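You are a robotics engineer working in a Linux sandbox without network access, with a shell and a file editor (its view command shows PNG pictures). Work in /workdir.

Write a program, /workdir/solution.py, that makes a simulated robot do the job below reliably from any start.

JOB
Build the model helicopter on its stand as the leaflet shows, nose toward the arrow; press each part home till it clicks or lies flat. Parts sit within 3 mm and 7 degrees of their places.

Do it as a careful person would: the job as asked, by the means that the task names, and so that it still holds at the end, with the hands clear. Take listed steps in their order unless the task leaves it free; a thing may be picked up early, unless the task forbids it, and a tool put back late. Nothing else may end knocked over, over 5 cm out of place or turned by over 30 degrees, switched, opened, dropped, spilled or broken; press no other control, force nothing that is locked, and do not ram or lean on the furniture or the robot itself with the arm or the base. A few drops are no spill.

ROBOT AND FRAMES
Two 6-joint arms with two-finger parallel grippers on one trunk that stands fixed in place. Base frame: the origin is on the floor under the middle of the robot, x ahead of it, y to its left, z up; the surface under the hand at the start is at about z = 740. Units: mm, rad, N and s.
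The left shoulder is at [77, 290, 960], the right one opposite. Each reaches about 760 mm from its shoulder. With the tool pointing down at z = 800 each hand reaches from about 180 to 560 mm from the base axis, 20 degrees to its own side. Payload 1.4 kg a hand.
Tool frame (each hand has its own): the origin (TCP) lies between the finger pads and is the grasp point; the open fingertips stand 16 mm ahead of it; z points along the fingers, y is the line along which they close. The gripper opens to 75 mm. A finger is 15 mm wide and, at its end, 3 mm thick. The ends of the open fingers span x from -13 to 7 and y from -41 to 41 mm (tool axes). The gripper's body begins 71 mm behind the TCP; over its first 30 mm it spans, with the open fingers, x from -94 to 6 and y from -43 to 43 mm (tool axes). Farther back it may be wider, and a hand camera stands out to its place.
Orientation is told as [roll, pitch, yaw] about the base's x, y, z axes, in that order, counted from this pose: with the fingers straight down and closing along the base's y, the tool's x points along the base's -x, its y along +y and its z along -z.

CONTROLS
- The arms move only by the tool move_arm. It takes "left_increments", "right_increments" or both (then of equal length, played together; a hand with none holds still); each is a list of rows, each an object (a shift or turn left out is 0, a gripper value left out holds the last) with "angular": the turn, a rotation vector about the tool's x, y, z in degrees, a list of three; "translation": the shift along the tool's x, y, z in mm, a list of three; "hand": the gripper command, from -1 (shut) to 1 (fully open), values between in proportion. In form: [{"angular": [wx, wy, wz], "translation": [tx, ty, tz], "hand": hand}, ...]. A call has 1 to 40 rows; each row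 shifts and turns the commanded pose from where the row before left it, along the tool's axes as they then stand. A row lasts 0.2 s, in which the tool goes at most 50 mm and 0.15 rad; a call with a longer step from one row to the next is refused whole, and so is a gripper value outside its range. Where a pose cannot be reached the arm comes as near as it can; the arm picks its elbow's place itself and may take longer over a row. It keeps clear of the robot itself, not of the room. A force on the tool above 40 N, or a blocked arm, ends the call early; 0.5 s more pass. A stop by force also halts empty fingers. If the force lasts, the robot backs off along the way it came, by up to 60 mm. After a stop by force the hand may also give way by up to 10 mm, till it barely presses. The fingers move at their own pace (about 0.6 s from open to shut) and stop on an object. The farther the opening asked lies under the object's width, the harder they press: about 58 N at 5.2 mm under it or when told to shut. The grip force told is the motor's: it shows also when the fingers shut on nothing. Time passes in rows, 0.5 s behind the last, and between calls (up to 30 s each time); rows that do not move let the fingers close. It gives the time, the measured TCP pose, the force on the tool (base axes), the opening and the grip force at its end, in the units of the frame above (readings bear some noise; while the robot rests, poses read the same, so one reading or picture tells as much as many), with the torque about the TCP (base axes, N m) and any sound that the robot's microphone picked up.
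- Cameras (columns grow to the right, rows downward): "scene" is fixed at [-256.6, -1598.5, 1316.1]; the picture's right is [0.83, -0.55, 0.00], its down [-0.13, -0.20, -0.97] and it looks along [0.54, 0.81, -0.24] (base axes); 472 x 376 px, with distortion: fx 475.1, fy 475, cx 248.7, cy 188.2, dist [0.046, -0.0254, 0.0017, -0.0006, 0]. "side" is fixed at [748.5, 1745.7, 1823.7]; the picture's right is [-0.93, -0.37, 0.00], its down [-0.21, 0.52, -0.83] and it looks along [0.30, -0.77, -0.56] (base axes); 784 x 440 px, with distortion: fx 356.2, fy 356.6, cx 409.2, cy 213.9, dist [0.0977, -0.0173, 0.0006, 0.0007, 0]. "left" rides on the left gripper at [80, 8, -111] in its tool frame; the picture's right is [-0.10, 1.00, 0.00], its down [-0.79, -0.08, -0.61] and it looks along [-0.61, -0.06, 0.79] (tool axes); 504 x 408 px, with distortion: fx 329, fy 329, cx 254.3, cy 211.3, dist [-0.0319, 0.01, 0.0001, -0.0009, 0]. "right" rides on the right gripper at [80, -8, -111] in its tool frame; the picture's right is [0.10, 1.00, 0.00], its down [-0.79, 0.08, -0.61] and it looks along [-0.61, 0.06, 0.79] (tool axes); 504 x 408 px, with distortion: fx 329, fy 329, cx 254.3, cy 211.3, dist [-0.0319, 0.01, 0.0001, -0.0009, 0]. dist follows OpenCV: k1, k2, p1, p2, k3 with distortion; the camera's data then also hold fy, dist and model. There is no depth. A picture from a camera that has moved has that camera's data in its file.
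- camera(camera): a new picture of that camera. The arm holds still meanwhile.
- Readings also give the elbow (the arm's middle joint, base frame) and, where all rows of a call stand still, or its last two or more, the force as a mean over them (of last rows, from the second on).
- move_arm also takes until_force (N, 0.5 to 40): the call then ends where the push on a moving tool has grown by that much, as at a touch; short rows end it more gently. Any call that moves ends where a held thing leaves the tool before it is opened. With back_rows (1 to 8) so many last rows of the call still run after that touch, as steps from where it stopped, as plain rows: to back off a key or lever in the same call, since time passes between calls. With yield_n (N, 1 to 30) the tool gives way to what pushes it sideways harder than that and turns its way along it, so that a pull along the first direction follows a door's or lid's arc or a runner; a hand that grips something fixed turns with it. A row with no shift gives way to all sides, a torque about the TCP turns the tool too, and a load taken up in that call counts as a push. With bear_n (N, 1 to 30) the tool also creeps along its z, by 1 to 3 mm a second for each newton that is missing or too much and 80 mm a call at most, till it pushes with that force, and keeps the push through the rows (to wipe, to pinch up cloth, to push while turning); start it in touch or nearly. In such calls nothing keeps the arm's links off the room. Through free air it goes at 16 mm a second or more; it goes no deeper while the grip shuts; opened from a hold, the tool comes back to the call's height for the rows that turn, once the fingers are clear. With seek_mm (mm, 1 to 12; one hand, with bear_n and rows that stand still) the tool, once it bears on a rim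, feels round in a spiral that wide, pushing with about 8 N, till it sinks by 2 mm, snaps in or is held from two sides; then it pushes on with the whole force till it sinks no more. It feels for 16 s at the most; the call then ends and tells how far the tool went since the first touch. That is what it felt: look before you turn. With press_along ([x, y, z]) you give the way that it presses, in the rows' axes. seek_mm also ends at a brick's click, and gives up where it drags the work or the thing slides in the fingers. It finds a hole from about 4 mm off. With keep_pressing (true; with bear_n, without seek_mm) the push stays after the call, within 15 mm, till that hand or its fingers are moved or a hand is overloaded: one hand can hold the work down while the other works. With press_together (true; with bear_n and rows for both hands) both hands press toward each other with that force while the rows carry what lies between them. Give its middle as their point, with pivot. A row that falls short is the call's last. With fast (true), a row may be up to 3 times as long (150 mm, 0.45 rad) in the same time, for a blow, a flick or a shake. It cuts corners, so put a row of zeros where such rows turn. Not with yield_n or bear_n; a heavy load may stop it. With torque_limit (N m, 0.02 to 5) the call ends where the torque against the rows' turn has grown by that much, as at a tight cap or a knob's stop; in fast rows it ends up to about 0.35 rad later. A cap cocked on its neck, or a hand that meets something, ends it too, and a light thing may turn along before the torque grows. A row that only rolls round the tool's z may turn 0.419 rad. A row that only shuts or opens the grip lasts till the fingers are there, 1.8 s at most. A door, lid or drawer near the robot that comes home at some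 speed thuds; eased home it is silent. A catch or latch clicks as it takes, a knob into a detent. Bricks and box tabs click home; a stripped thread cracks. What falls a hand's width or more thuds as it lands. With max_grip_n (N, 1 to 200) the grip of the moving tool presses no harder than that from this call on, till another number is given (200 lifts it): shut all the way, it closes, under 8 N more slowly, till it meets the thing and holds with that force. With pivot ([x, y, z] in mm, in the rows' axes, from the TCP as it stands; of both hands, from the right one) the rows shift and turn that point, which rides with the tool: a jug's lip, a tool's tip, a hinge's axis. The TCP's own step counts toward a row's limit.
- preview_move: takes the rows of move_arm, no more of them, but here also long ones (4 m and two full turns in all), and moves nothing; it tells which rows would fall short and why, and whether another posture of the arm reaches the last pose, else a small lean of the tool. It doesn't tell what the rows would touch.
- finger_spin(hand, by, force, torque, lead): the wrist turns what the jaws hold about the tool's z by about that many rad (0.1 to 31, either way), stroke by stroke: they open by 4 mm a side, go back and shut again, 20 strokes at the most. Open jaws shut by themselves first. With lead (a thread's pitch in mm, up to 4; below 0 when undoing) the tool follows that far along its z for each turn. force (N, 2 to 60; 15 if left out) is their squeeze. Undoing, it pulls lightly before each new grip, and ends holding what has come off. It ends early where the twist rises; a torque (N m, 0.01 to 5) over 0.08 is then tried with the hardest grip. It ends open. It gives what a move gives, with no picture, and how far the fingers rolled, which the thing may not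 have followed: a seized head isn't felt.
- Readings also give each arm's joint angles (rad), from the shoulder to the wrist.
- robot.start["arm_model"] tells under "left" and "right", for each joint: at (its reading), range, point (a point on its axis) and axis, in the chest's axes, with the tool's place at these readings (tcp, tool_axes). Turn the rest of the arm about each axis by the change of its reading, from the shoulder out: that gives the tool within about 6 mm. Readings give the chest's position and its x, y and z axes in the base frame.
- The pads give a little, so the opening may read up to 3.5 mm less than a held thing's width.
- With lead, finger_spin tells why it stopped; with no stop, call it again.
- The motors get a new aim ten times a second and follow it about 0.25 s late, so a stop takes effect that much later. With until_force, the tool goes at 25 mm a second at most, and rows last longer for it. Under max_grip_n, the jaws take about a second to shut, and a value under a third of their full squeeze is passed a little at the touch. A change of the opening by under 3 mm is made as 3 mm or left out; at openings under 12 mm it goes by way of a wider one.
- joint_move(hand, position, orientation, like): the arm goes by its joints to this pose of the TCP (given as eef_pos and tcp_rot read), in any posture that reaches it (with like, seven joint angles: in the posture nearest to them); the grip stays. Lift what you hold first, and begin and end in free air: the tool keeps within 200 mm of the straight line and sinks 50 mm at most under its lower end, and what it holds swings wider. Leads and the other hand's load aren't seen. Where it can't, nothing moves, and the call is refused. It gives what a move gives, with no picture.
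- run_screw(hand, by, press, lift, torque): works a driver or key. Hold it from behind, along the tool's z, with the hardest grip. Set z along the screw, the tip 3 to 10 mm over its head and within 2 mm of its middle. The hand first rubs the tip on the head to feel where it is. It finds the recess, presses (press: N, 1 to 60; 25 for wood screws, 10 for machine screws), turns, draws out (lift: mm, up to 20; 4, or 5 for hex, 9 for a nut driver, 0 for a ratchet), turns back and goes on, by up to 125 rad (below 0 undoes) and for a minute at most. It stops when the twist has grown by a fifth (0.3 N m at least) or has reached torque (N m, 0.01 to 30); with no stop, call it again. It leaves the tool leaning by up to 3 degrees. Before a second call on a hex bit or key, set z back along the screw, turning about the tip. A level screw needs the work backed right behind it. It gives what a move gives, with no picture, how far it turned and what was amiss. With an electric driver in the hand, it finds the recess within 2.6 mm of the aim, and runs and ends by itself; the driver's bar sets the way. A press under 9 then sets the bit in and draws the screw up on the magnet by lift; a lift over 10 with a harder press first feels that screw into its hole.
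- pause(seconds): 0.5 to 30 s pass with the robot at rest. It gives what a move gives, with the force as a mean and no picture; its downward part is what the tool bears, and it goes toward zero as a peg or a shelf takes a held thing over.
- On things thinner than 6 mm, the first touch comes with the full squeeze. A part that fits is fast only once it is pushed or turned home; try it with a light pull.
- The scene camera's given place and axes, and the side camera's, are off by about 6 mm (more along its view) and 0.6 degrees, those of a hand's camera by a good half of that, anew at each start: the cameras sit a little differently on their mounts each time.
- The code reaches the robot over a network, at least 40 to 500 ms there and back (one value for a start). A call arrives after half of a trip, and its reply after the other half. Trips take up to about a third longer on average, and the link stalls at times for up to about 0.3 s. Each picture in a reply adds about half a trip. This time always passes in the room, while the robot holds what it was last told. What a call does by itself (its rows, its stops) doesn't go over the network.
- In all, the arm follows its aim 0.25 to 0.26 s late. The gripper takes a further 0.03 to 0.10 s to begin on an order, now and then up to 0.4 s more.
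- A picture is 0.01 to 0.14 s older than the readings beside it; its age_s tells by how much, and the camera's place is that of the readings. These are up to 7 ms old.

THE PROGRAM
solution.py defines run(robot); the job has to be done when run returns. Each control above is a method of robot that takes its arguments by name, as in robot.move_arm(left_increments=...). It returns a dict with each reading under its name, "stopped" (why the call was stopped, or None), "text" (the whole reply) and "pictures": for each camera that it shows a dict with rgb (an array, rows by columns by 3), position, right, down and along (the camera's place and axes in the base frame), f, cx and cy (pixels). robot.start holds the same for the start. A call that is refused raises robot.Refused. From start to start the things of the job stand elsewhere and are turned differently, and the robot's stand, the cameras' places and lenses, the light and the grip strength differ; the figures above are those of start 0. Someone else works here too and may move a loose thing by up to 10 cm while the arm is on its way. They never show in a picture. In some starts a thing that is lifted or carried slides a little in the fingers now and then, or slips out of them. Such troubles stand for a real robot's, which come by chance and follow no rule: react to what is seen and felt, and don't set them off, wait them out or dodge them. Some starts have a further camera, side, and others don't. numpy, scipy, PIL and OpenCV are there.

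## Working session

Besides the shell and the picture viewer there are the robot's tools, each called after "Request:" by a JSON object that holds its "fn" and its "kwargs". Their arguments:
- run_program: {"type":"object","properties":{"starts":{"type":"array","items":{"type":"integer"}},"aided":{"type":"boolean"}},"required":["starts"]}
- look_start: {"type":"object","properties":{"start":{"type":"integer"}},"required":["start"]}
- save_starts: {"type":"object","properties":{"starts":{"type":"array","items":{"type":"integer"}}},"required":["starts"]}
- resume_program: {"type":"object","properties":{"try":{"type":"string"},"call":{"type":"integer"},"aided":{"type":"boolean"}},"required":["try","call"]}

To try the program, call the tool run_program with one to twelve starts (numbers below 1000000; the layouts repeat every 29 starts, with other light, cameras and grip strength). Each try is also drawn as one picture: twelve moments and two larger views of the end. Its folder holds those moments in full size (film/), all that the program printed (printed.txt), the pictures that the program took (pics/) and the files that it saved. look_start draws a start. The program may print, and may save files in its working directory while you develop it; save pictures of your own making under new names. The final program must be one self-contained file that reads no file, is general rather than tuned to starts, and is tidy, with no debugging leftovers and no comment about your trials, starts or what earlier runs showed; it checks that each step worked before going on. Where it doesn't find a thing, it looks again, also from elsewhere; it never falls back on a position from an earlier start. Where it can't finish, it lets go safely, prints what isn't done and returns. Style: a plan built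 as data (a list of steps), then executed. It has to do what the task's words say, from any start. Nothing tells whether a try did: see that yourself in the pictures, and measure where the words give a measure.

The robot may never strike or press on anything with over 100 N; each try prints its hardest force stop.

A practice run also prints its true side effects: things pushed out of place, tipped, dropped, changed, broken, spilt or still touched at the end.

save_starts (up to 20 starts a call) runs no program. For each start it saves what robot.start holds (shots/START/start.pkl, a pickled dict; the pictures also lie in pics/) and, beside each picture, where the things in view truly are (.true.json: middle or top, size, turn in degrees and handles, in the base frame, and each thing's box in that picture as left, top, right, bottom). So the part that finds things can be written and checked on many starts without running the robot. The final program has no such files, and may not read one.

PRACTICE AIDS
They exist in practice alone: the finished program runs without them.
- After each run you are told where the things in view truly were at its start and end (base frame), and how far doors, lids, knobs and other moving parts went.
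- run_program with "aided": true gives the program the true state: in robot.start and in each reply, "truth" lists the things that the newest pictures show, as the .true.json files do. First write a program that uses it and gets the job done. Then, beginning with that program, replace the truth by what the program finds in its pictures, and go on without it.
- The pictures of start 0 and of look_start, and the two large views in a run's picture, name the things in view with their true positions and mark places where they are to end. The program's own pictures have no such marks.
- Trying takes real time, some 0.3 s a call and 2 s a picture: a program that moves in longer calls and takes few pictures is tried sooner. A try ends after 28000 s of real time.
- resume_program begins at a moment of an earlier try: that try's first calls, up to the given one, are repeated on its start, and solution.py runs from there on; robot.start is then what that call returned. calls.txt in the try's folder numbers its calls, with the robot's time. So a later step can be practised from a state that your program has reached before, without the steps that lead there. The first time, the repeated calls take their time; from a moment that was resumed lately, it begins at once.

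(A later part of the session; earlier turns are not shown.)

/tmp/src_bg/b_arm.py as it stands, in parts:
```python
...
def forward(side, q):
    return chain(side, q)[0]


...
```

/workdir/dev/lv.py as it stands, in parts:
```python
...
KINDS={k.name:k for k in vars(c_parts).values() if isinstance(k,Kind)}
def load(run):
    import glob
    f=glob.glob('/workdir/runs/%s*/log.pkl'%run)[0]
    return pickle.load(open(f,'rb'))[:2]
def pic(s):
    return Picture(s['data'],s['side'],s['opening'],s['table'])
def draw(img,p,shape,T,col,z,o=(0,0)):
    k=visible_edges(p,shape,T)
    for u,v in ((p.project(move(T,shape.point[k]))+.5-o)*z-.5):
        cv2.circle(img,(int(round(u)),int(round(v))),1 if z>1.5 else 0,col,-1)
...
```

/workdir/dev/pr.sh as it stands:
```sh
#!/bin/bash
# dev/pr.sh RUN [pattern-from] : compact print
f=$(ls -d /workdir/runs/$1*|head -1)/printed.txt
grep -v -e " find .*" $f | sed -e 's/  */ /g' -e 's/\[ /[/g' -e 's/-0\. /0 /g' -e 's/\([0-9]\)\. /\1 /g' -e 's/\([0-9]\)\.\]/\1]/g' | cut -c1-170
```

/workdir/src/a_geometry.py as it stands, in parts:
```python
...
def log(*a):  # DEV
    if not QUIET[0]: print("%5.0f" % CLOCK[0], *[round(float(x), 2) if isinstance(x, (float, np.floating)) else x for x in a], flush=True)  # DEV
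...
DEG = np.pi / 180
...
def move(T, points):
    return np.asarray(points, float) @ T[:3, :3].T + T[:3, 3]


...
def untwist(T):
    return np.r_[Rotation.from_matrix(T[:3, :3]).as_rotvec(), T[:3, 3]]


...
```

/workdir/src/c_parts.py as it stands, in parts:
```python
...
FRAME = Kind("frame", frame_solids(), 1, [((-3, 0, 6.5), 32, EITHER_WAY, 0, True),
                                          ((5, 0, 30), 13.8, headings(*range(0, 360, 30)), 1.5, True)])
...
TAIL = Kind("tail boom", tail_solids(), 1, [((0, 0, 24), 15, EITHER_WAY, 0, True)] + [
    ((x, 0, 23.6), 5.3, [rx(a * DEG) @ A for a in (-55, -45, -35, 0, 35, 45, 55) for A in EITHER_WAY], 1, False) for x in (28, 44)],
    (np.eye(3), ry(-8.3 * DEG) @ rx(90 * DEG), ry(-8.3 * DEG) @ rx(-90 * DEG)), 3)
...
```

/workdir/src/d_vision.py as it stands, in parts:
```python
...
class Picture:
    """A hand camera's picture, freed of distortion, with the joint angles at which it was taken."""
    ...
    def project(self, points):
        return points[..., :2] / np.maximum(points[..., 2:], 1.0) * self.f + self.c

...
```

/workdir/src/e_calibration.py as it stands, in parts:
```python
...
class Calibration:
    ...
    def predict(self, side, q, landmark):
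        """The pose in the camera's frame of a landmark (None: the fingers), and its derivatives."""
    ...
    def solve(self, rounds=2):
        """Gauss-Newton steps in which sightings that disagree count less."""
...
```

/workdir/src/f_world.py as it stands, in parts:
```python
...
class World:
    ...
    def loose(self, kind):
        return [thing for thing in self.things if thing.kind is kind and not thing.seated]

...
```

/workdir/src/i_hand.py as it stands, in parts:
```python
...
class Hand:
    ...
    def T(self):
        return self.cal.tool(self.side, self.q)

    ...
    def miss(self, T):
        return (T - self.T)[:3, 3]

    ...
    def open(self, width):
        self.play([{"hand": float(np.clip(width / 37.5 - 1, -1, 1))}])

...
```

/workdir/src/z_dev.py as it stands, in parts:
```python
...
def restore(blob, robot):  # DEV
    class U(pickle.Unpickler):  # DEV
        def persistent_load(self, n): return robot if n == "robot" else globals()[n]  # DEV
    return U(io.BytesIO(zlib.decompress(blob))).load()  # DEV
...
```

```bash
cd /workdir && dev/pr.sh 020_start0 | grep -v -e "in hand" -e locate -e "out of reach" -e above | sed -e 's/ drag.*//' | awk 'NR>8' | cut -c1-100 | head -190
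```

```text
 188 press 6 [-0.3 0.4 0 ] [-0.8 0.8 0.9] h 2.19 F [-0.6 0.5 5 ]
 190 press 10 [-0.4 0.4 -0.1] [-1.5 1.1 -0.6] h 2.31 F [1.4 -0.6 11.5]
 191 press 14 [-0.2 0.6 -0.1] [-1.5 1.2 -1 ] h 2.52 F [1.4 -0.8 14.2]
 193 > heard: snap
 193 press 18 [-0.3 0.6 0 ] [-1.5 2.1 -2.5] h 1.76 F [0.4 -0.5 17.2]
 197 relaxed [0.1 0.2 0 ] [0.2 0.5 1.1] h 1.12 F [1.6 -1.1 0.3]
 200 RESULT landing gear [-0.2 -0.3 0.1 -0.5 0.1 1 ]
 200 CHECK 88
 200 frame l+14w13 l+14w13
 211 down [-2.8 -0.8 -4.6] None [-0.2 0.2 0.6]
 215 shut [0.7 0 0.7] width 12.5 13.8 [0.1 -0.2 0.2]
 215 grip [0 -0.1 0 1.3 0.1 0.4] q 0.78 588
 217 CHECK 99
 217 frame l+15w12
 228 land [0.1 0.1 -0.1] [-0.3 0.5 1.8] h 2.25 F [1.8 -1.4 1.7]
 230 land [0.1 0.1 -0.1] [-0.3 0.3 1.5] h 2.74 F [2.1 -1.8 4.9]
 232 press 6 [0.4 0 -0.1] [-0.4 0.6 1.3] h 2.31 F [2.3 -1.7 3.9]
 234 press 10 [-0.1 0.2 -0.2] [-0.9 0.4 0.1] h 2.45 F [-0.7 0.3 9.3]
 236 press 14 [-0.1 0.4 -0.1] [-1.4 0.6 -1.1] h 2.52 F [0.1 -0.1 14.3]
 238 > heard: snap
 238 press 18 [-0.3 0.5 -0.2] [-1.3 1 -2.9] h 1.55 F [-1 0.2 17.7]
 241 relaxed [0.1 0.3 -0.4] [-0.6 -1.1 1.1] h 1.12 F [-0.8 0.9 -1.1]
 245 RESULT frame [0.1 -0.2 0.6 0.2 0.4 0.1]
 245 CHECK 116
 245 motor l+45w18 l-45w18
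 255 down [-0.5 -0.9 -3.5] None [-0.2 0.2 0.3]
 259 shut [1 0.3 0.8] width 18.2 18 [0.2 -0.2 0.5]
 259 grip [-0.4 -0.3 -0.5 -1 0.2 0.2] q 0.58 46
 261 CHECK 126
 261 motor l-44w18
 270 slid
 270 CHECK 129
 270 motor l-37w18
 280 land [0.3 -0.5 0.2] [-1.2 1.8 6.3] h 6.86 F [0 0.1 2.4]
 281 leg [0 -0.5 0.1] [0.6 -0.7 4.9] h 5.4 F [-3.4 1 1.8] [1 -1.5]
 283 leg [-0.5 -0.3 0.1] [1.4 1.4 4.6] h 5.49 F [3.4 -1.3 3.6] [-0.4 1.8]
 285 leg [-0.1 0 0 ] [-0.5 -1.9 4.7] h 5.46 F [0.6 1.2 3.2] [-0.2 -1.8]
 287 leg [-0.1 -0.2 -0.1] [1.3 1.5 4.2] h 4.71 F [-1.2 -1.3 2.2] [0.8 1.6]
 288 leg [-0.3 0 0 ] [-0.7 -1.8 4.7] h 5.43 F [1.2 0.3 3 ] [-1.3 -1.2]
 290 leg [0.1 -0.3 0.1] [1.7 1.3 4.1] h 4.79 F [-2.4 -0.7 2.9] [1.7 0.7]
 292 leg [-0.1 -0.1 0 ] [-0.8 -1.4 4.6] h 5.32 F [2.6 0.1 3 ] [-1.8 -0.1]
 294 leg [0.1 -0.3 0.3] [1.8 0.8 4.3] h 4.84 F [-2.3 -0.4 2.3] [1.7 -0.5]
 296 leg [-0.2 -0.3 -0.1] [-1 -0.4 4.6] h 5.49 F [2.8 -0.3 3.7] [-1.4 1.1]
 298 leg [-0.1 -0.2 0 ] [1.1 -0.1 4.5] h 5.23 F [-2.8 0.6 3.1] [1 -1.5]
 299 leg [-0.2 -0.2 0 ] [0.6 1.3 4.4] h 5.17 F [3 -1.3 3.1] [-0.4 1.8]
 301 leg [-0.2 -0.2 -0.3] [-1 -3.3 4.3] h 4.73 F [1.5 0.5 1.6] [-0.2 -1.8]
 311 land [0.3 -0.6 0.2] [-0.5 1.8 5.8] h 6.51 F [0.3 0.1 2.9]
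 313 leg [0.4 -0.1 0.1] [-0.5 -1.1 5.6] h 6.49 F [-1.6 1.3 3.7] [0.7 -2.2]
 314 leg [-0.2 0 0.1] [1.2 1.4 5 ] h 5.87 F [1.2 -0.9 3.5] [0.1 2.3]
 316 leg [0.3 0.3 0 ] [-1.7 -3.9 4.4] h 4.95 F [0.1 0.7 2.3] [-0.9 -2.1]
 318 leg [0.5 0 0.1] [0.5 -0.5 4.1] h 4.7 F [-1.2 -1.6 2.5] [1.6 1.7]
 320 leg [0 0.2 0 ] [-1.5 -2.4 4.2] h 5.04 F [3.7 -0.6 3.4] [-2 -1]
 322 leg [0.5 0 0 ] [1.2 -0.4 4 ] h 4.77 F [-1.5 -1.1 3.2] [2.3 0.3]
 324 leg [0.1 0.2 -0.1] [-0.9 -0.6 4.2] h 4.89 F [1.9 -0.8 2.8] [-2.2 0.5]
 326 leg [0.5 0.1 0.2] [1.2 -0.8 4.4] h 4.97 F [-2.7 0.2 2.4] [1.9 -1.2]
 328 leg [-0.1 0.1 0 ] [-0.6 0.2 3.8] h 4.69 F [2.6 -1.3 3.5] [-1.4 1.8]
 330 leg [0.1 0.2 0 ] [0.4 -3.8 3.6] h 3.89 F [0.2 -0.8 1.3] [0.7 -2.2]
 332 press 6 [0.1 -0.7 -0.1] [0.3 -2.6 -2.8] h -1.13 F [-0.7 0.2 6.6]
 335 press 10 [0.3 -0.8 -0.2] [0.4 -1.9 -3.7] h -1.24 F [-2.8 0.5 9.8]
 337 relaxed [0.5 0 -0.3] [-0.4 -4.4 -0.7] h -0.45 F [0 0.5 0.9]
 341 RESULT motor [0.1 -0.7 0 0.4 0.1 -1 ]
 341 CHECK 173
 341 motor r+40w18 r-50w18
 358 down [0.1 0.2 -0.3] None [-0.8 -0.5 0.8]
 360 shut [0.1 0.3 0.7] width 17.5 18 [0.1 0.1 0.7]
 360 grip [-0.2 0.2 -0.1 0.4 0 1.7] q 0.72 117
 361 CHECK 181
 361 motor r-50w17
 377 land [0.1 0.3 0.1] [-0.8 0.9 8.6] h 9.36 F [0.4 0.2 3.2]
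 378 leg [0.1 0.4 0.1] [0.8 -1.2 8.3] h 9.1 F [-1.5 0.4 3.1] [1.2 -1.4]
 380 leg [0 0.7 -0.1] [-1 1.9 8.7] h 9.42 F [0.5 -1.8 3.1] [-0.7 1.7]
 381 leg [0.1 0.7 -0.1] [0.3 -0.6 8.4] h 9.05 F [-1.1 0.9 2.6] [0 -1.8]
 383 leg [0 0.7 -0.1] [-0.7 1.6 8.8] h 9.58 F [-0.5 -1.9 3.3] [0.6 1.7]
 384 leg [0.2 0.4 -0.3] [0.3 -0.6 8.3] h 9.02 F [2.4 0.5 2.7] [-1.1 -1.4]
 386 leg [0 0.5 0.2] [-0.3 1.3 8.7] h 9.41 F [-1.2 -1.5 2.9] [1.5 0.9]
 388 leg [0.1 0.5 -0.1] [-0.8 -0.7 8.4] h 9.12 F [3.2 0.5 2.8] [-1.8 -0.4]
 389 leg [-0.3 -0.9 -0.1] [1.9 -2.3 1.5] h 2.08 F [-3.4 0.1 2.3] [1.8 -0.3]
 391 press 6 [-0.2 -1.1 -0.2] [1.5 -3.1 -0.7] h 0.71 F [0.5 0.1 5.7]
 394 press 10 [-0.4 -1.4 -0.1] [1.4 -3.2 -2.3] h 0.22 F [1 -0.1 10.2]
 396 relaxed [-0.4 -0.1 -0.1] [0.6 -0.6 1.9] h 2.18 F [-0.3 -1 0.9]
 401 RESULT motor [-0.1 -0.1 0 -0.6 0.1 -0.5]
 401 CHECK 204
 401 receiver r+0w21 r+0w21
 413 down [-1.8 -0.9 -6.2] None [-0.6 -0.4 0.5]
 417 shut [0.2 0.5 0.1] width 21.3 21.5 [0.3 0.3 0.1]
 417 grip [0.1 -0.1 0 1.5 0 0.5] q 0.75 78
 419 CHECK 216
 419 receiver r+0w21
 437 land [0.6 -0.2 0.1] [-2.7 -0.6 3.6] h 3.97 F [0.3 0.3 1.5]
 438 land [0.7 -0.2 0.2] [-2.8 -0.1 3.2] h 4.4 F [1 1 4.8]
 440 leg [0.5 0.1 -0.2] [-1.2 -1.1 3.2] h 4.16 F [0.3 1 3.8] [1.8 0.1]
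 442 leg [0.4 -0.4 0.3] [-3.2 2 3.6] h 4.26 F [2.3 0.3 2.5] [-1.7 0.6]
 444 leg [0 0.2 0.1] [0.2 -2.2 3.6] h 4.17 F [-0.4 0.7 2.3] [1.4 -1.1]
 446 leg [0.1 -0.1 0.2] [-2.2 1.7 3.2] h 4.09 F [1 0.1 3.4] [-0.9 1.5]
 448 leg [-0.3 0.4 0 ] [0.6 -2.4 3.6] h 4.43 F [1.6 2.5 3.4] [0.4 -1.8]
 449 leg [-0.1 0 0.2] [-1 1.6 3.6] h 4.07 F [-2.1 -1.9 1.8] [0.3 1.8]
 451 leg [-0.5 0.1 0.1] [0.1 -1.6 3.5] h 4.32 F [1.1 1.8 3.2] [-0.9 -1.6]
 453 leg [-0.1 -0.2 0.3] [0.3 2.4 3.2] h 3.61 F [-2.4 -1.9 1.7] [1.3 1.2]
 455 leg [-0.5 -0.3 0.1] [0.1 -0.3 3.3] h 4.21 F [2.7 2.5 3.8] [-1.7 -0.7]
 457 leg [-0.1 -0.1 0.1] [1.3 -0.3 3.1] h 3.73 F [-3 -0.8 2.5] [1.8 0.1]
 459 leg [-0.1 -0.5 0.4] [-1.8 2.1 3.3] h 3.84 F [-0.3 -0.9 2.3] [-1.7 0.6]
 461 leg [-0.2 0 0.1] [1.4 -1.3 3.2] h 4.15 F [1.1 1.9 3.8] [1.4 -1.1]
 470 land [0.5 0.1 -0.3] [-2 -0.5 3.7] h 4.13 F [0.7 0.8 1.8]
 472 leg [0.6 0.2 -0.4] [-0.1 -0.7 3.6] h 4.0 F [-2 -1 1.7] [2.2 0.6]
 474 leg [0.2 -0.3 -0.1] [-2.9 1.6 3.2] h 3.91 F [2 0.6 2.9] [-2.3 0.2]
 476 leg [0.3 0 -0.3] [1.5 -1.6 0.9] h 1.12 F [-1.5 -0.3 0.8] [2.1 -1 ]
 478 press 6 [0.4 0.1 -0.1] [0.9 -1.4 -1.8] h -0.12 F [-1.7 0 6.6]
 480 press 10 [0.5 0.1 -0.3] [0.3 -1.2 -2.6] h -0.01 F [-1.9 0.5 10.2]
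 482 press 14 [0.5 0.1 -0.1] [-0.2 -1 -3.5] h -0.05 F [-0.9 0.6 14 ]
 484 > heard: snap
 484 press 18 [0.7 0.2 0.2] [-0.5 -0.6 -5.6] h -1.22 F [-1.7 1.4 17.6]
 486 relaxed [0.5 0.3 0.3] [0.3 -0.6 -0.8] h -0.77 F [-0.7 -0.3 0.2]
 490 RESULT receiver [-0.2 0.4 0.6 1 0.2 1.7]
 490 CHECK 257
 490 battery l+0w23 l+0w23
 511 down [-1.7 -0.5 -0.3] None [-0.3 0.1 0.9]
 513 shut [1.2 -0.4 1.3] width 23.2 23 [-0.1 -0.1 0.5]
 513 grip [0.2 -0.1 0.1 -0.5 0 1.1] q 0.78 80
 515 CHECK 267
 515 battery l+0w23
 521 slid
 521 CHECK 270
 521 battery l+7w23
 531 land [0.4 -0.4 0.1] [0.4 -0.9 10 ] h 10.88 F [2 -1.5 3.7]
 533 leg [0.1 0.1 0.2] [-1.5 4.2 6.8] h 6.98 F [0.6 -0.3 0.7] [-0.6 1.7]
 535 slide [-0.1 0.3 0.7] [-0.4 1.9 5.3] h 5.65 F [-1.4 0.5 1.5]
 537 press 6 [-0.1 0.5 0.5] [-1.2 1.4 4.3] h 5.87 F [0.3 -0.3 6.3]
 539 press 10 [0 0.5 0.5] [-1.2 2.1 3.6] h 6.23 F [0.9 -0.9 10.5]
 541 press 14 [-0.1 0.6 0.5] [-1.2 2.7 2.4] h 5.74 F [-0.7 -0.3 13.3]
 543 press 18 [0.1 0.5 0.4] [-1 1.4 -1.1] h 3.31 F [-1.4 0.4 17.6]
 545 press 23 [-0.2 0.5 0.4] [-1.5 1.4 -2.3] h 3.42 F [-1 0.2 22.9]
 547 press 28 [-0.6 0.6 0.3] [-3.4 2.6 -4.5] h 2.32 F [-0.6 0.4 27.3]
 551 relaxed [0.3 0.2 0.5] [0 1.5 1.6] h 1.75 F [-1.1 0.3 0.6]
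 554 RESULT battery [-0.3 1.2 0.6 -4.4 0.2 4.7]
 554 CHECK 291
 554 main shaft r+50w5 r-54w5
 574 down [0.9 0.4 -1.8] None [-1 0.6 1 ]
 578 shut [1.4 -1.3 1 ] width 4.9 5.4 [-0.2 0.3 0.3]
 578 grip [-0.2 0.2 0 1.9 0.1 -0.7] q 0.62 86
 580 CHECK 302
 580 main shaft r-55w4
 598 land [0.1 -1 0.3] [-1.3 0.9 15.1] h 15.27 F [1.7 0.4 0.9]
 600 slide [-0.1 -0.4 0 ] [0.3 0.5 0.2] h 0.34 F [-0.9 -1.6 0.6]
 603 press 6 [-0.1 -0.5 0.1] [-0.8 1.5 -2.6] h -1.1 F [-0.3 0.2 6 ]
 605 press 10 [0.1 -0.7 0.3] [-1.1 0.7 -4.3] h -1.94 F [-0.4 -1.1 9.6]
 608 press 14 [0.5 -0.8 0.3] [-1.8 -0.1 -6.1] h -2.65 F [0.2 -0.3 13.8]
 610 > heard: snap
 610 press 18 [0.5 -1 0.4] [-3.2 1.2 -8.6] h -4.28 F [1.5 0.7 17.4]
 614 relaxed [0 0 0.2] [0.3 0.6 -1.4] h -1.25 F [-0.6 -2.1 0.5]
 618 RESULT main shaft [0.2 -0.7 0 0.7 -0.4 0.3]
 618 CHECK 320
 618 canopy l+14w46 l+14w46
 638 down [-1.4 0 -2.4] None [-0.1 0.3 0.9]
 640 shut [1.2 0.4 0.6] width 46.0 46.4 [-1.4 -0.2 0 ]
 640 grip [0 0.3 0.5 1.5 0 0.7] q 0.78 204
 642 CHECK 330
 642 canopy l+14w46
 657 land [-1.6 0.9 0.2] [-5.8 3 7.9] h 7.97 F [-1.3 0.6 0.5]
 659 slide [0 -0.1 0.2] [0.3 -0.1 2.3] h 2.73 F [-1.2 0.5 1.6]
 661 press 6 [0.1 0 0.2] [-0.6 -0.2 1.3] h 2.94 F [-0.7 0.3 6.4]
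 663 press 10 [-0.1 -0.1 0.3] [-0.8 -0.7 0.4] h 3.1 F [-0.1 0.5 10.7]
 665 press 14 [-0.2 -0.1 0.4] [-0.7 0.4 -0.1] h 3.15 F [-1.6 0.5 12.9]
 667 > heard: snap
 667 press 18 [-0.3 0 0.2] [-1.7 0.5 -2 ] h 2.59 F [-0.6 0.5 18.2]
 670 relaxed [-0.3 -0.1 0.4] [-1 -0.9 0.9] h 1.11 F [-1.2 1.1 0.8]
 674 RESULT canopy [0.3 -0.6 0.7 0.4 0.1 0.8]
 674 CHECK 348
 674 tail boom r+35/t-34w5 r+57/t55w5 r+10w15 r+10w15
 694 down [-0.9 0 -1.7] None [-0.5 -0.4 0.6]
 699 shut [-1.2 -0.3 -0.6] width 4.6 5.3 [0.1 -0.2 -0.1]
 699 grip [0.2 0 -0.1 0.9 0.1 0.3] q 0.7 293
 701 CHECK 359
 701 tail boom r+57/t54w4 r+10w15 r+10w15
 715 set down [-1.8 -0.4 -0.9] None [0.6 0 -0.6]
 717 not there
 717 CHECK 367
 717 tail boom r+34/t-34w5 r+56/t55w5 r+10w15 r+10w15
 736 down [-0.7 0.1 -1.3] None [-0.2 -0.1 0.6]
 739 shut [0.3 1.3 0 ] width 4.9 5.3 [-0.3 0.3 0.7]
 739 grip [0.5 0.2 -0.3 0.5 0.1 -0.3] q 0.68 296
 741 CHECK 378
 741 tail boom r+55/t54w4 r+10w15 r+10w15
 755 set down [-3.5 -1.2 0.1] None [-0.6 -0.1 1.5]
 757 not there
 757 CHECK 386
 757 tail boom r+35/t-34w5 r+57/t55w5 r+10w15 r+10w15
 768 not there
 768 CHECK 389
 768 tail boom r+35/t-34w5 r+57/t55w5 r+10w15 r+10w15
 771 CHECK 391
```

View /workdir/runs/020_start0/film.png

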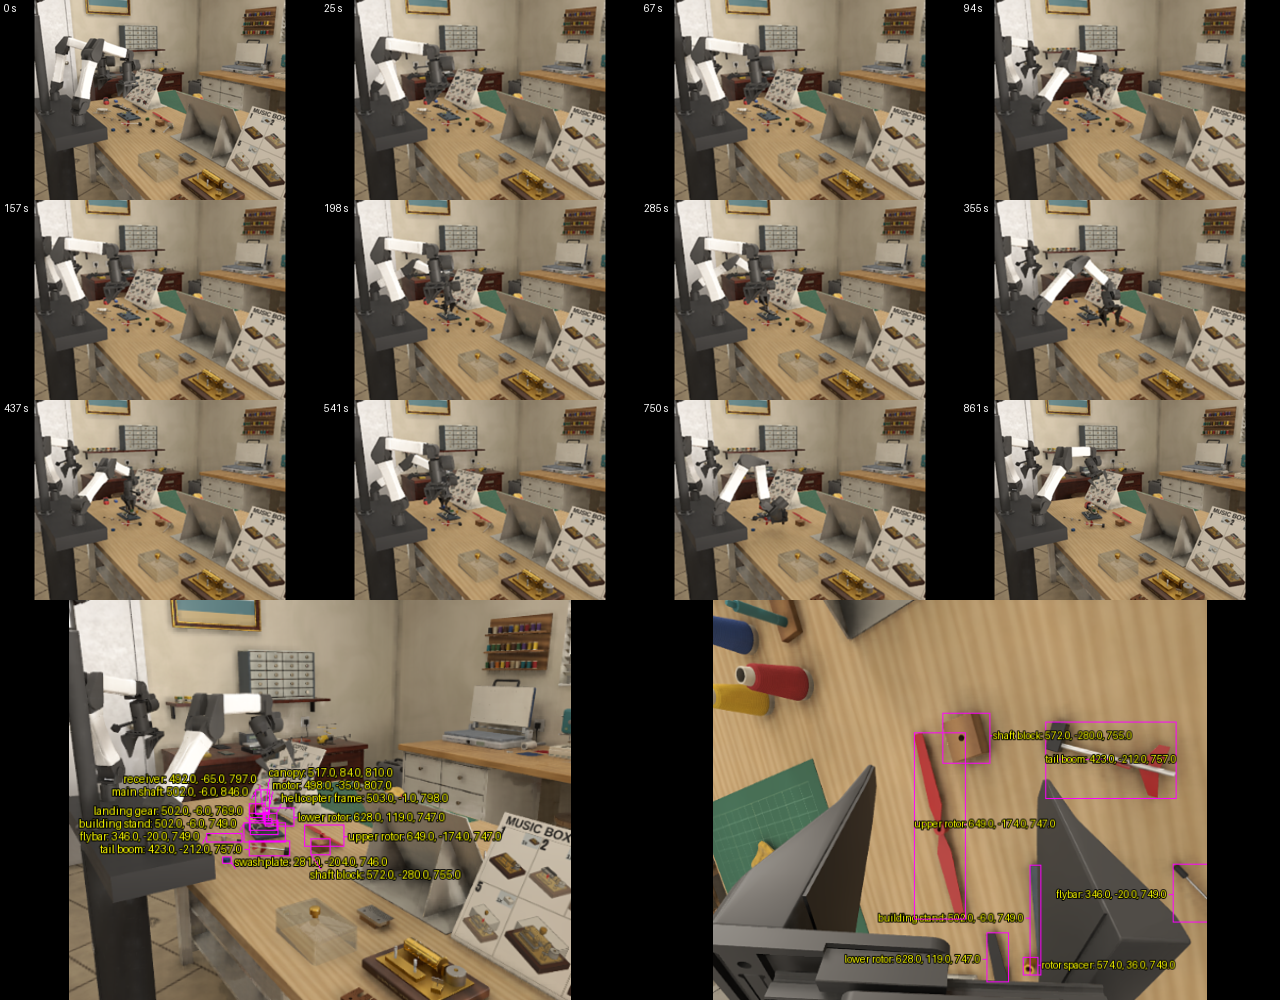

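```bash
cd /workdir && python - <<'EOF'
import sys
sys.path.insert(0,'/workdir/dev')
from lv import *
S,E=load('020_start0')
for i,s in enumerate(S):
    if s['time']>765:
        p=pic(s);T=forward(p.side,p.q);print(i,s['time'],p.side,T[:3,3].round(),T[:3,2].round(2),p.q.round(2))
EOF
python dev/lv.py 020_start0 list | sed -n '50,75p' | cut -c1-90; sed -n '399,435p' runs/020_start0/calls.txt | awk '{printf "%s:%s%s ", $1,$2,substr($4,1,1)}'
```

```text
76 767.7 right [ 434. -211.  790.] [-0.1 -0.5 -0.8] [0.4 1.  1.2 1.2 2.1 0.8]
77 770.7 right [ 428. -215.  786.] [-0.1 -0.5 -0.8] [0.4 1.  1.2 1.2 2.1 0.8]
78 773.2 right [ 436. -215.  788.] [-0.1 -0.5 -0.8] [0.4 1.  1.2 1.2 2.1 0.8]
79 776.1 right [ 431. -216.  785.] [-0.1 -0.5 -0.8] [0.4 1.  1.2 1.2 2.1 0.8]
80 778.6 right [ 439. -213.  788.] [-0.1 -0.5 -0.9] [0.3 1.1 1.1 1.3 2.  0.8]
81 785.9 right [ 491. -241.  854.] [ 0.6 -0.5 -0.7] [0.3 0.4 2.1 0.1 2.2 1.2]
82 798.0 left [ 417.  405. 1044.] [ 0.9 -0.1 -0.4] [-0.6 -0.3  2.2  0.1  1.   0.3]
83 801.7 left [ 517.  524. 1072.] [ 0.9  0.1 -0.4] [-0.6  0.2  1.6  0.2  1.1  0.2]
84 804.2 left [ 560.  600. 1109.] [ 1.   0.2 -0.2] [-0.7  0.4  1.4 -0.   1.1  0.1]
85 808.5 left [251. 857. 991.] [ 0.5  0.8 -0.4] [-1.3  0.5  1.6 -0.1  1.2 -0.3]
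86 812.2 left [146. 811. 939.] [ 0.3  0.7 -0.6] [-1.4  0.4  1.8  0.1  1.3 -0.6]
87 815.7 left [  3. 694. 925.] [ 0.   0.7 -0.7] [-1.7 -0.   2.3  0.1  1.4 -0.8]
88 838.7 right [124.  97. 950.] [ 0.7 -0.1 -0.7] [1.7 0.8 1.  1.5 2.4 0.8]
89 841.0 right [123. 100. 947.] [ 0.7 -0.1 -0.7] [1.7 0.8 1.  1.5 2.4 0.8]
90 843.0 right [123. 101. 946.] [ 0.8 -0.1 -0.7] [1.7 0.8 1.  1.5 2.4 0.8]
91 852.7 right [476. -24. 822.] [ 0.5 -0.4 -0.8] [ 0.8  1.4  0.4  1.4  2.3 -0.1]
92 855.6 right [489. -69. 856.] [ 0.4 -0.5 -0.8] [ 0.7  1.3  0.5  1.4  2.2 -0.3]
93 860.5 right [ 470. -223. 1011.] [ 0.2 -0.5 -0.8] [ 0.5  0.7  0.9  1.5  2.1 -0.6]
49 463 r held:receiver:0.91 locate:frame:0.88
50 486 r 
51 490 r locate:frame:0.81 locate:receiver:0.77
52 505 l measure:battery:0.80
53 513 l grip:battery:0.78
54 521 l held:battery:0.85
55 525 l held:battery:0.79 locate:frame:0.76
56 551 l 
57 554 l locate:frame:0.70 locate:battery:0.86
58 568 r measure:main shaft:0.57
59 578 r grip:main shaft:0.62
60 590 r held:main shaft:0.57 locate:frame:0.81
61 614 r 
62 618 r locate:frame:0.78 locate:main shaft:0.65
63 634 l measure:canopy:0.82
64 640 l grip:canopy:0.78
65 651 l held:canopy:0.83 locate:frame:0.82
66 670 l 
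67 674 l locate:frame:0.67 locate:canopy:0.82
68 689 r measure:tail boom:0.81
69 699 r grip:tail boom:0.70
70 710 r held:tail boom:0.73
71 717 r measure:tail boom:0.21 measure:tail boom:0.77
72 729 r measure:tail boom:0.81
73 739 r grip:tail boom:0.68
74 750 r held:tail boom:0.78
399:786.0c 400:793.4m 401:798.0m 402:798.1c 403:801.7m 404:801.8c 405:804.2m 406:804.3c 407:808.5m 408:808.6c 409:811.0m 410:812.2m 411:812.3c 412:815.7m 413:815.8c 414:826.3m 415:835.0m 416:837.9m 417:838.7m 418:838.8c 419:840.3m 420:841.0m 421:841.1c 422:842.2m 423:843.0m 424:843.0c 425:844.3m 426:851.5m 427:851.6c 428:852.7p 429:852.8c 430:854.2m 431:855.6m 432:855.7c 433:856.8m 434:860.5m 435:860.6c 
```

```bash
cd /workdir && cat > dev/ck.py <<'EOF'
"""helpers to open checkpoints offline"""
import sys,glob
sys.path.insert(0,'/workdir/src');sys.path.insert(0,'/workdir/dev')
from z_dev import *
import z_dev
def checks(run): return pickle.load(open(glob.glob('/workdir/runs/%s*/log.pkl'%run)[0],'rb'))
def at(run,call):
    c=[c for c in checks(run)[2] if c[0]==call][-1];return restore(c[3],None)[0]
def pic(s,held=None): return Picture(s['data'],s['side'],s['opening'],s['table'],held)
EOF
cat > /tmp/a.py <<'EOF'
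import sys;sys.path.insert(0,'/workdir/dev')
from ck import *
S,E,C=checks('020_start0')
for c in C[-9:]:
    b=restore(c[3],None)[0];e=b.cal.errors['right']
    t=b.world.loose(TAIL)
    print(c[0],(e[:6]/DEG).round(1),(e[12:15]/DEG).round(1),e[15:18].round(1),[(x.T[:3,3].round(1),x.T[2,:3].round(2),x.column) for x in t],len(b.cal.sightings))
EOF
python /tmp/a.py; python dev/lv.py 020_start0 70-71 74-77 guess
```

```text
367 [-0.2 -0.2 -0.8  3.   2.1  0.4] [ 0.  -0.3 -0. ] [ 0.3 -0.1 -4.3] [(array([ 449.6, -273.4,  748.8]), array([0.1, 1. , 0. ]), 96)] 67
378 [-0.3 -0.2 -0.5  2.9  2.1  0.4] [ 0.1 -0.3 -0. ] [ 0.7  0.2 -4. ] [] 68
386 [-8.6 -5.4  2.8  2.7  2.1  1.5] [-0.4  1.2 -0.7] [-33.4   2.9  -7.9] [(array([ 407.1, -329.3,  748.8]), array([0.1, 1. , 0. ]), 99)] 69
389 [-2.2 -3.2  1.1  2.6  2.3  1.2] [-0.3  0.9 -0.2] [-7.2  1.3 -4.8] [(array([ 438. , -285.5,  748.8]), array([0.1, 1. , 0. ]), 102)] 70
391 [-8.5 -5.1  2.6  2.7  2.2  1.8] [-0.4  0.9 -0.7] [-33.5  -0.6  -8.2] [(array([ 411. , -335.6,  748.8]), array([0.1, 1. , 0. ]), 102)] 71
393 [-5.7 -9.4  4.4  2.3  2.1  2.1] [-0.7  2.6 -0.4] [-19.    6.4 -10.6] [(array([ 416.4, -308.1,  748.8]), array([0.1, 1. , 0. ]), 105)] 72
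395 [-16.1 -44.7  17.1  -1.3   0.8   7.5] [-3.8 25.  -1.2] [-36.1  31.   -8.3] [(array([ 359.4, -356.5,  748.8]), array([0.1, 1. , 0. ]), 105)] 73
397 [-49.6 -51.3  27.4  -6.4 -27.    6.9] [12.7 20.6 -3.8] [-11.   20.2 -65.8] [(array([ 299.3, -512.3,  748.8]), array([0.1, 1. , 0. ]), 108)] 74
399 [-49.6 -51.3  27.4  -6.4 -27.    6.9] [12.7 20.6 -3.8] [-11.   20.2 -65.8] [] 74
```

View /workdir/v/a.png

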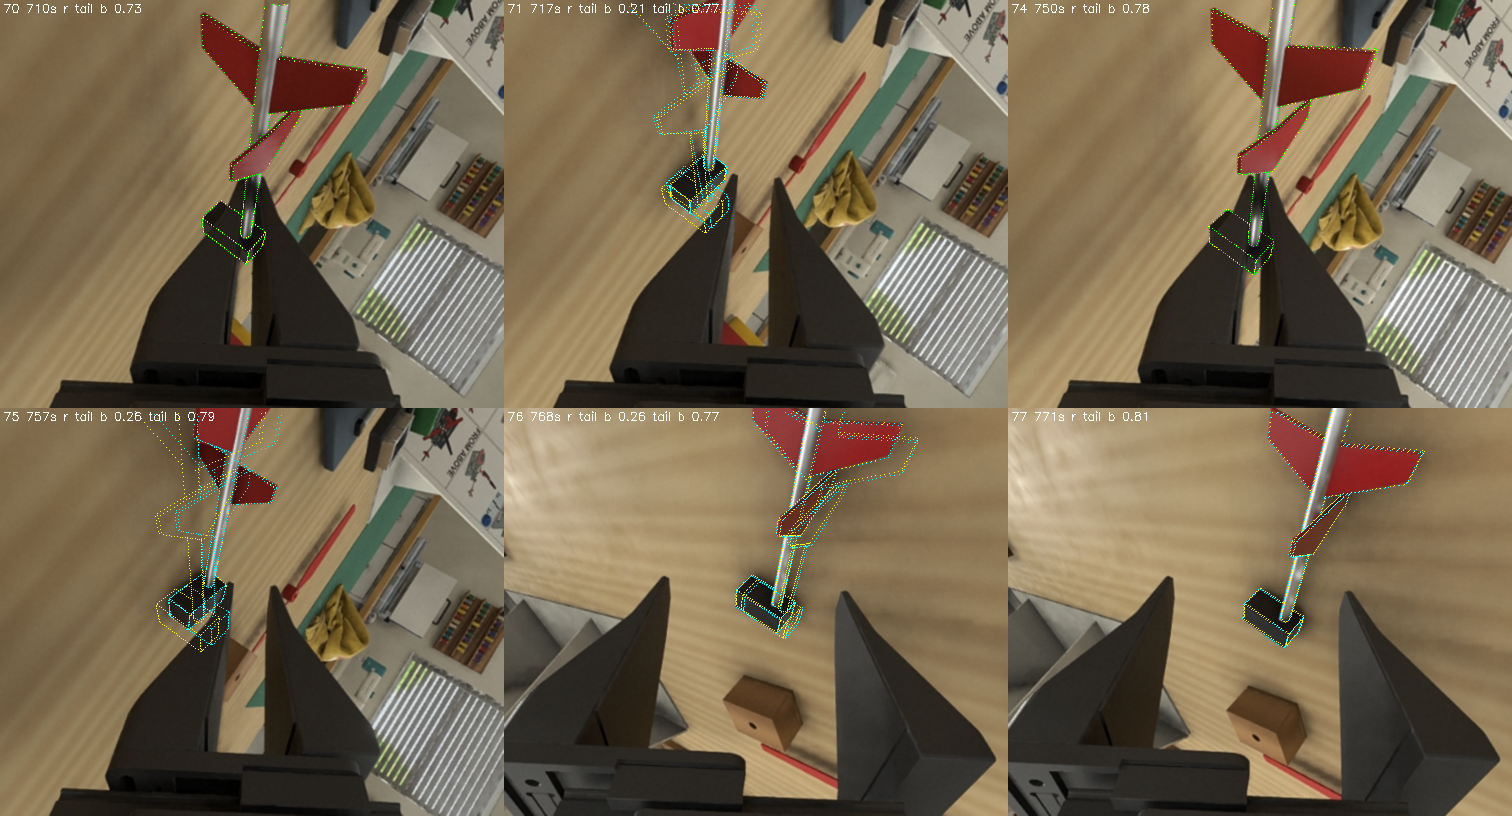

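```bash
cd /workdir && cat > /tmp/a.py <<'EOF'
import sys;sys.path.insert(0,'/workdir/dev')
from ck import *
np.set_printoptions(precision=2,suppress=False,linewidth=200)
b=at('020_start0',386);a=at('020_start0',378);cal=a.cal
side,q,lm,back,cov=b.cal.sightings[-1]
print(np.linalg.eigvalsh(cov))
for k in range(4):
    cal.solve(1);print('again',(cal.errors['right'][:3]/DEG),cal.errors['right'][15:18],np.linalg.eigvalsh((cal.cov+cal.cov.T)/2)[[0,-1]])
ms=[]
for side,q,lm,back,cov in cal.sightings:
    seen,J=cal.predict(side,q,lm);miss=untwist(back@seen);ms.append((miss@np.linalg.solve(cov,miss),lm and lm.kind.name,np.abs(cov-cov.T).max()))
print([(round(m),n) for m,n,s in ms if m>25],max(m[2] for m in ms))
print([(l.kind.name,l.column,np.abs(l.T[:3,:3]@l.T[:3,:3].T-np.eye(3)).max().round(6)) for l in cal.landmarks][-8:])
EOF
python /tmp/a.py
```

```text
[1.71e-05 2.58e-05 4.32e-05 3.66e-01 3.80e-01 1.28e+00]
again [-1.38 -0.64 -0.14] [-3.28  0.7  -4.06] [2.34e-08 1.63e+03]
again [-8.59 -5.4   2.88] [-33.38   2.74  -7.01] [2.35e-08 2.66e+03]
again [-2.32 -3.82  1.63] [-6.06 -0.15 -3.03] [5.89e-08 4.58e+03]
again [-2.07 -3.18  1.13] [-6.99  1.15 -3.8 ] [4.01e-08 3.89e+03]
[(13762277, 'main shaft'), (10340808, 'main shaft'), (39675158, 'motor'), (24843029, 'motor'), (66683914, 'motor'), (64742176, 'motor'), (70794975, 'motor'), (26221832, 'motor'), (29593331, 'main shaft')] 4.263256414560601e-14
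[('battery', 75, np.float64(0.0)), ('flybar', 78, np.float64(0.0)), ('motor', 81, np.float64(0.0)), ('motor', 84, np.float64(0.0)), ('receiver', 87, np.float64(0.0)), ('swashplate', 90, np.float64(0.0)), ('spacer', 93, np.float64(0.0)), ('tail boom', 96, np.float64(0.0))]
```

```bash
cd /workdir && python dev/lv.py 020_start2 list | tail -8 | cut -c1-80; python - <<'EOF'
import sys;sys.path.insert(0,'/workdir/dev')
from lv import *
tiles=[]
for run,ns in (('020_start0',(55,57,65)),('020_start2',(-5,-3,-1))):
    S,E=load(run)
    for n in ns:
        n%=len(S);p=pic(S[n]);T=[e for e in E if e[1]==n and e[2]=='frame'][0][3][0][0]
        c=p.project(move(T,[-68,0,12]));z=3;o=np.clip(np.round(c-(84,68)),0,(504-168,408-136)).astype(int)
        img=(255*(np.clip(p.rgb,0,255)/255.)**0.5).astype(np.uint8)[o[1]:o[1]+136,o[0]:o[0]+168]
        img=cv2.resize(img,None,fx=z,fy=z,interpolation=cv2.INTER_CUBIC);draw(img,p,FRAME.shape,T,(255,0,255),z,o);tiles.append(img)
cv2.imwrite('v/a.png',np.vstack([np.hstack(tiles[:3]),np.hstack(tiles[3:])])[...,::-1])
EOF
```

```text
51 572 l measure:battery:0.82
52 581 l grip:battery:0.60
53 594 l held:battery:0.70
54 602 l held:battery:0.77
55 609 l held:battery:0.70 locate:frame:0.63
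56 643 l held:battery:0.71 locate:frame:0.62
57 693 l 
58 697 l locate:frame:0.63 locate:battery:0.70Traceback (most recent call last):
  File "<stdin>", line 7, in <module>
IndexError: list index out of range
```

View /workdir/v/a.png

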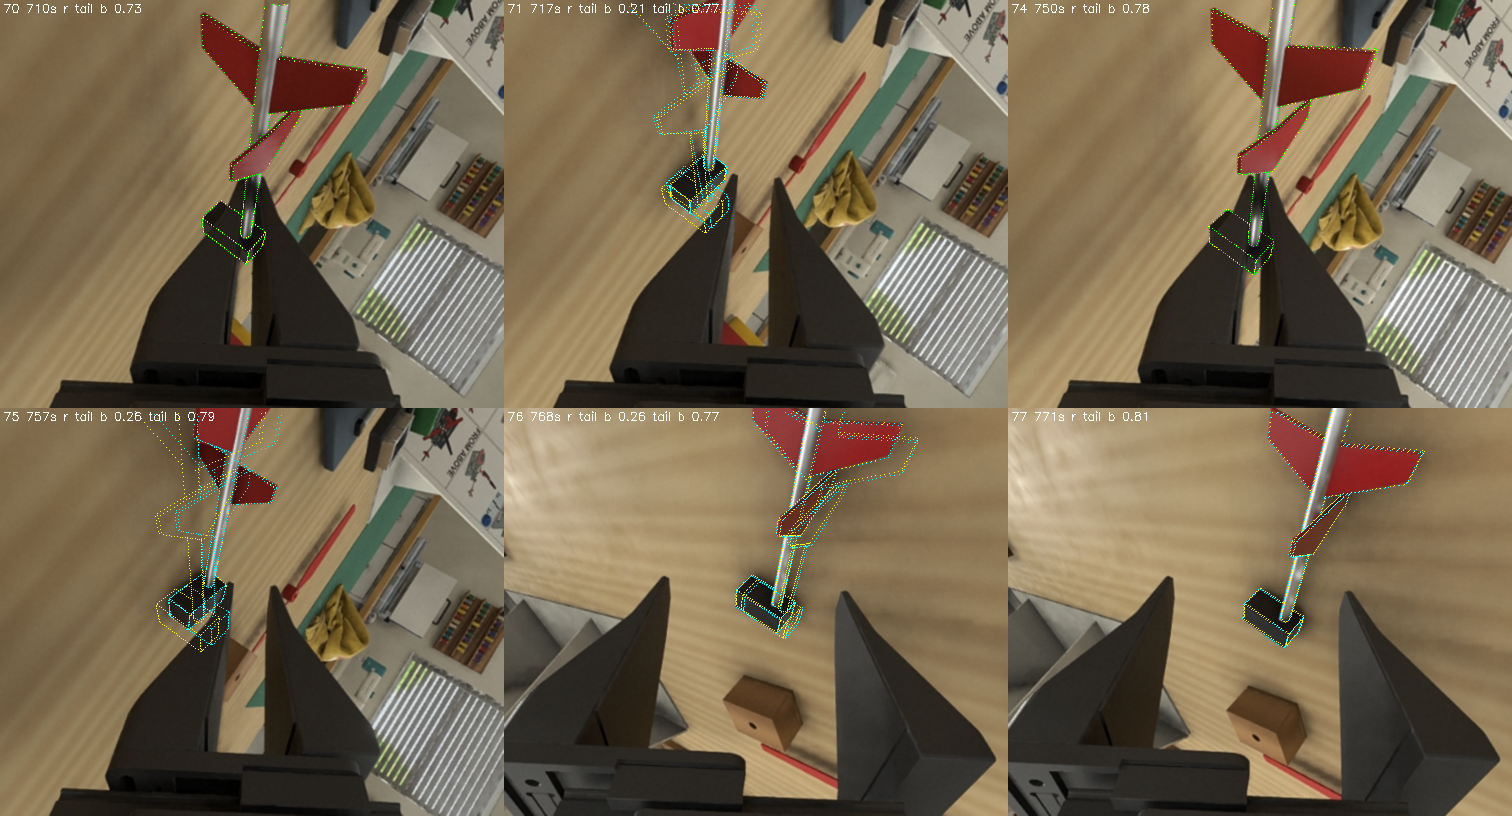

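```bash
cd /workdir && cat > dev/zoom.py <<'EOF'
"""python dev/zoom.py KIND x,y,z zoom run:n,n ... [raw]: zoom on a point of a fitted thing"""
import sys;sys.path.insert(0,'/workdir/dev')
from lv import *
kind,pt,z=sys.argv[1],eval(sys.argv[2]),int(sys.argv[3]);tiles=[]
for a in sys.argv[4:]:
    if ':' not in a: continue
    run,ns=a.split(':');S,E=load(run)
    for n in map(int,ns.split(',')):
        p=pic(S[n]);ev=[e for e in E if e[1]==n and e[2]==kind and e[0]!='judge']
        if not ev: continue
        T=ev[0][3][0][0];w=np.array([504//z,408//z])
        o=np.clip(np.round(p.project(move(T,pt))-w/2),0,np.array([504,408])-w).astype(int)
        img=(255*(np.clip(p.rgb,0,255)/255.)**0.5).astype(np.uint8)[o[1]:o[1]+w[1],o[0]:o[0]+w[0]]
        img=cv2.resize(img,None,fx=z,fy=z,interpolation=cv2.INTER_CUBIC)
        if 'raw' not in sys.argv: draw(img,p,KINDS[kind].shape,T,(255,0,255),z,o)
        cv2.putText(img,'%s %d'%(run,n),(3,12),0,0.4,(255,255,255),1);tiles.append(img)
tiles+=[0*tiles[0]]*(-len(tiles)%3)
cv2.imwrite('/workdir/v/a.png',np.vstack([np.hstack(tiles[i:i+3]) for i in range(0,len(tiles),3)])[...,::-1])
EOF
python dev/zoom.py frame -68,0,12 3 020_start0:55,57,65,32 020_start2:55,58
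```

```text
(no output)
```

View /workdir/v/a.png

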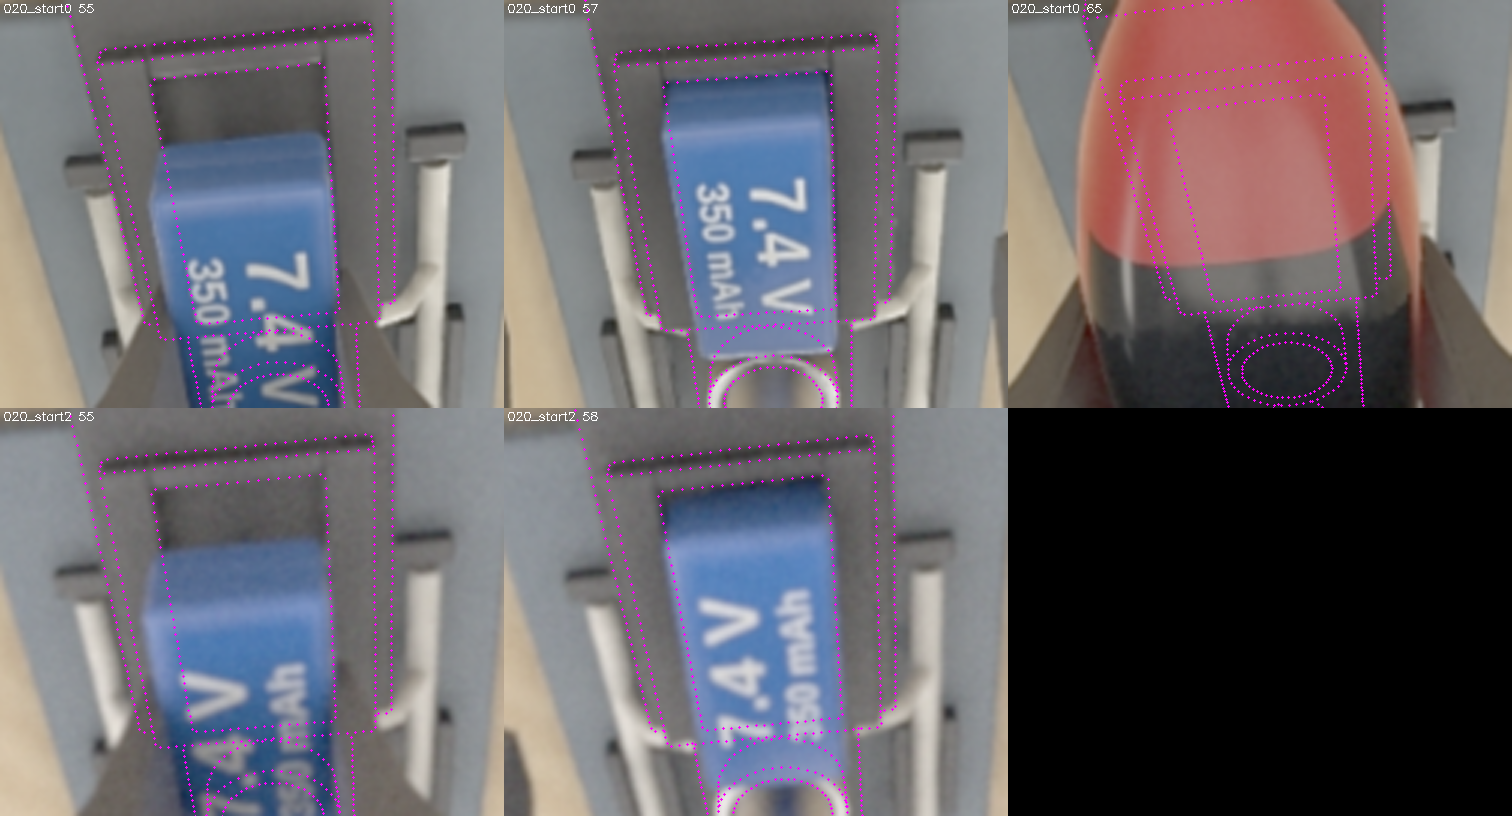

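```bash
cd /workdir && ls runs/020_start2/film | head -5; ls runs/020_start2/pics | tail -3; python - <<'EOF'
import json,glob
for f in glob.glob('shots/2/pics/*.true.json')[:4]:
    for t in json.load(open(f))['things']:
        if t['name'] in('flight battery',): print({k:v for k,v in t.items() if k!='box'})
EOF
dev/pr.sh 020_start2 | awk '$1>=560 && $1<=622' | sed -e 's/ drag.*//' | cut -c1-100; python dev/zoom.py battery 0,0,9 3 020_start2:52,53,55,58 020_start0:53,57
```

```text
00_0s.png
01_27s.png
02_58s.png
03_84s.png
04_112s.png
359_left.png
363_left.json
363_left.png
{'name': 'flight battery', 'centre': [394.0, 509.0, 749.0], 'size': [46.0, 24.0, 18.0], 'yaw': -70.0, 'tilt': 0, 'foot_top_z': [740.0, 758.0]}
{'name': 'flight battery', 'centre': [394.0, 509.0, 749.0], 'size': [46.0, 24.0, 18.0], 'yaw': -70.0, 'tilt': 0, 'foot_top_z': [740.0, 758.0]}
{'name': 'flight battery', 'centre': [394.0, 509.0, 749.0], 'size': [46.0, 24.0, 18.0], 'yaw': -70.0, 'tilt': 0, 'foot_top_z': [740.0, 758.0]}
{'name': 'flight battery', 'centre': [394.0, 509.0, 749.0], 'size': [46.0, 24.0, 18.0], 'yaw': -70.0, 'tilt': 0, 'foot_top_z': [740.0, 758.0]}
 578 down [-1.9 -0.5 -1.2] None [-0.1 0.1 0.3]
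 581 shut [0.4 0.6 1.2] width 23.1 23 [-0.4 -0.3 0.6]
 581 grip [-0.3 0.2 0.1 2.1 -0.1 0.6] q 0.6 79
 583 CHECK 265
 583 battery l+0w23
 594 slid
 594 in hand [0.3 -2.5 0.3] [-1.2 0.4 4.4] q 0.7
 594 CHECK 268
 594 battery l-2w23 l+0w23 l+0w23
 602 slid
 602 in hand [-0.4 8.6 -0.3] [-0.4 -0.3 -2.4] q 0.77
 602 CHECK 270
 602 battery l+5w23
 609 in hand [-0.1 0.2 -0.1] [-0.5 0 0.5] q 0.7
 609 locate frame [0 -0.4 -0.4 1 -0.1 0.1] q 0.63 337
 614 above [0.2 -0.2 0 ] [0.1 0 9.4] h 9.44 F [0.4 0 -0.1]
 616 land [0.1 -0.3 0.1] [0.5 0.3 5.2] h 6.0 F [0.3 -0.8 3.2]
 617 leg [0.1 -0.1 0 ] [-0.2 -0.1 5.4] h 6.35 F [1.2 1.2 3.9] [-1.6 -0.9]
 619 leg [0.1 -0.3 0.1] [2 1.1 5.1] h 5.77 F [-2.4 0.8 2.7] [1.8 0.3]
 621 leg [0 -0.2 -0.1] [-1.5 -0.6 5.3] h 6.03 F [1.7 0.3 3.1] [-1.8 0.3]
```

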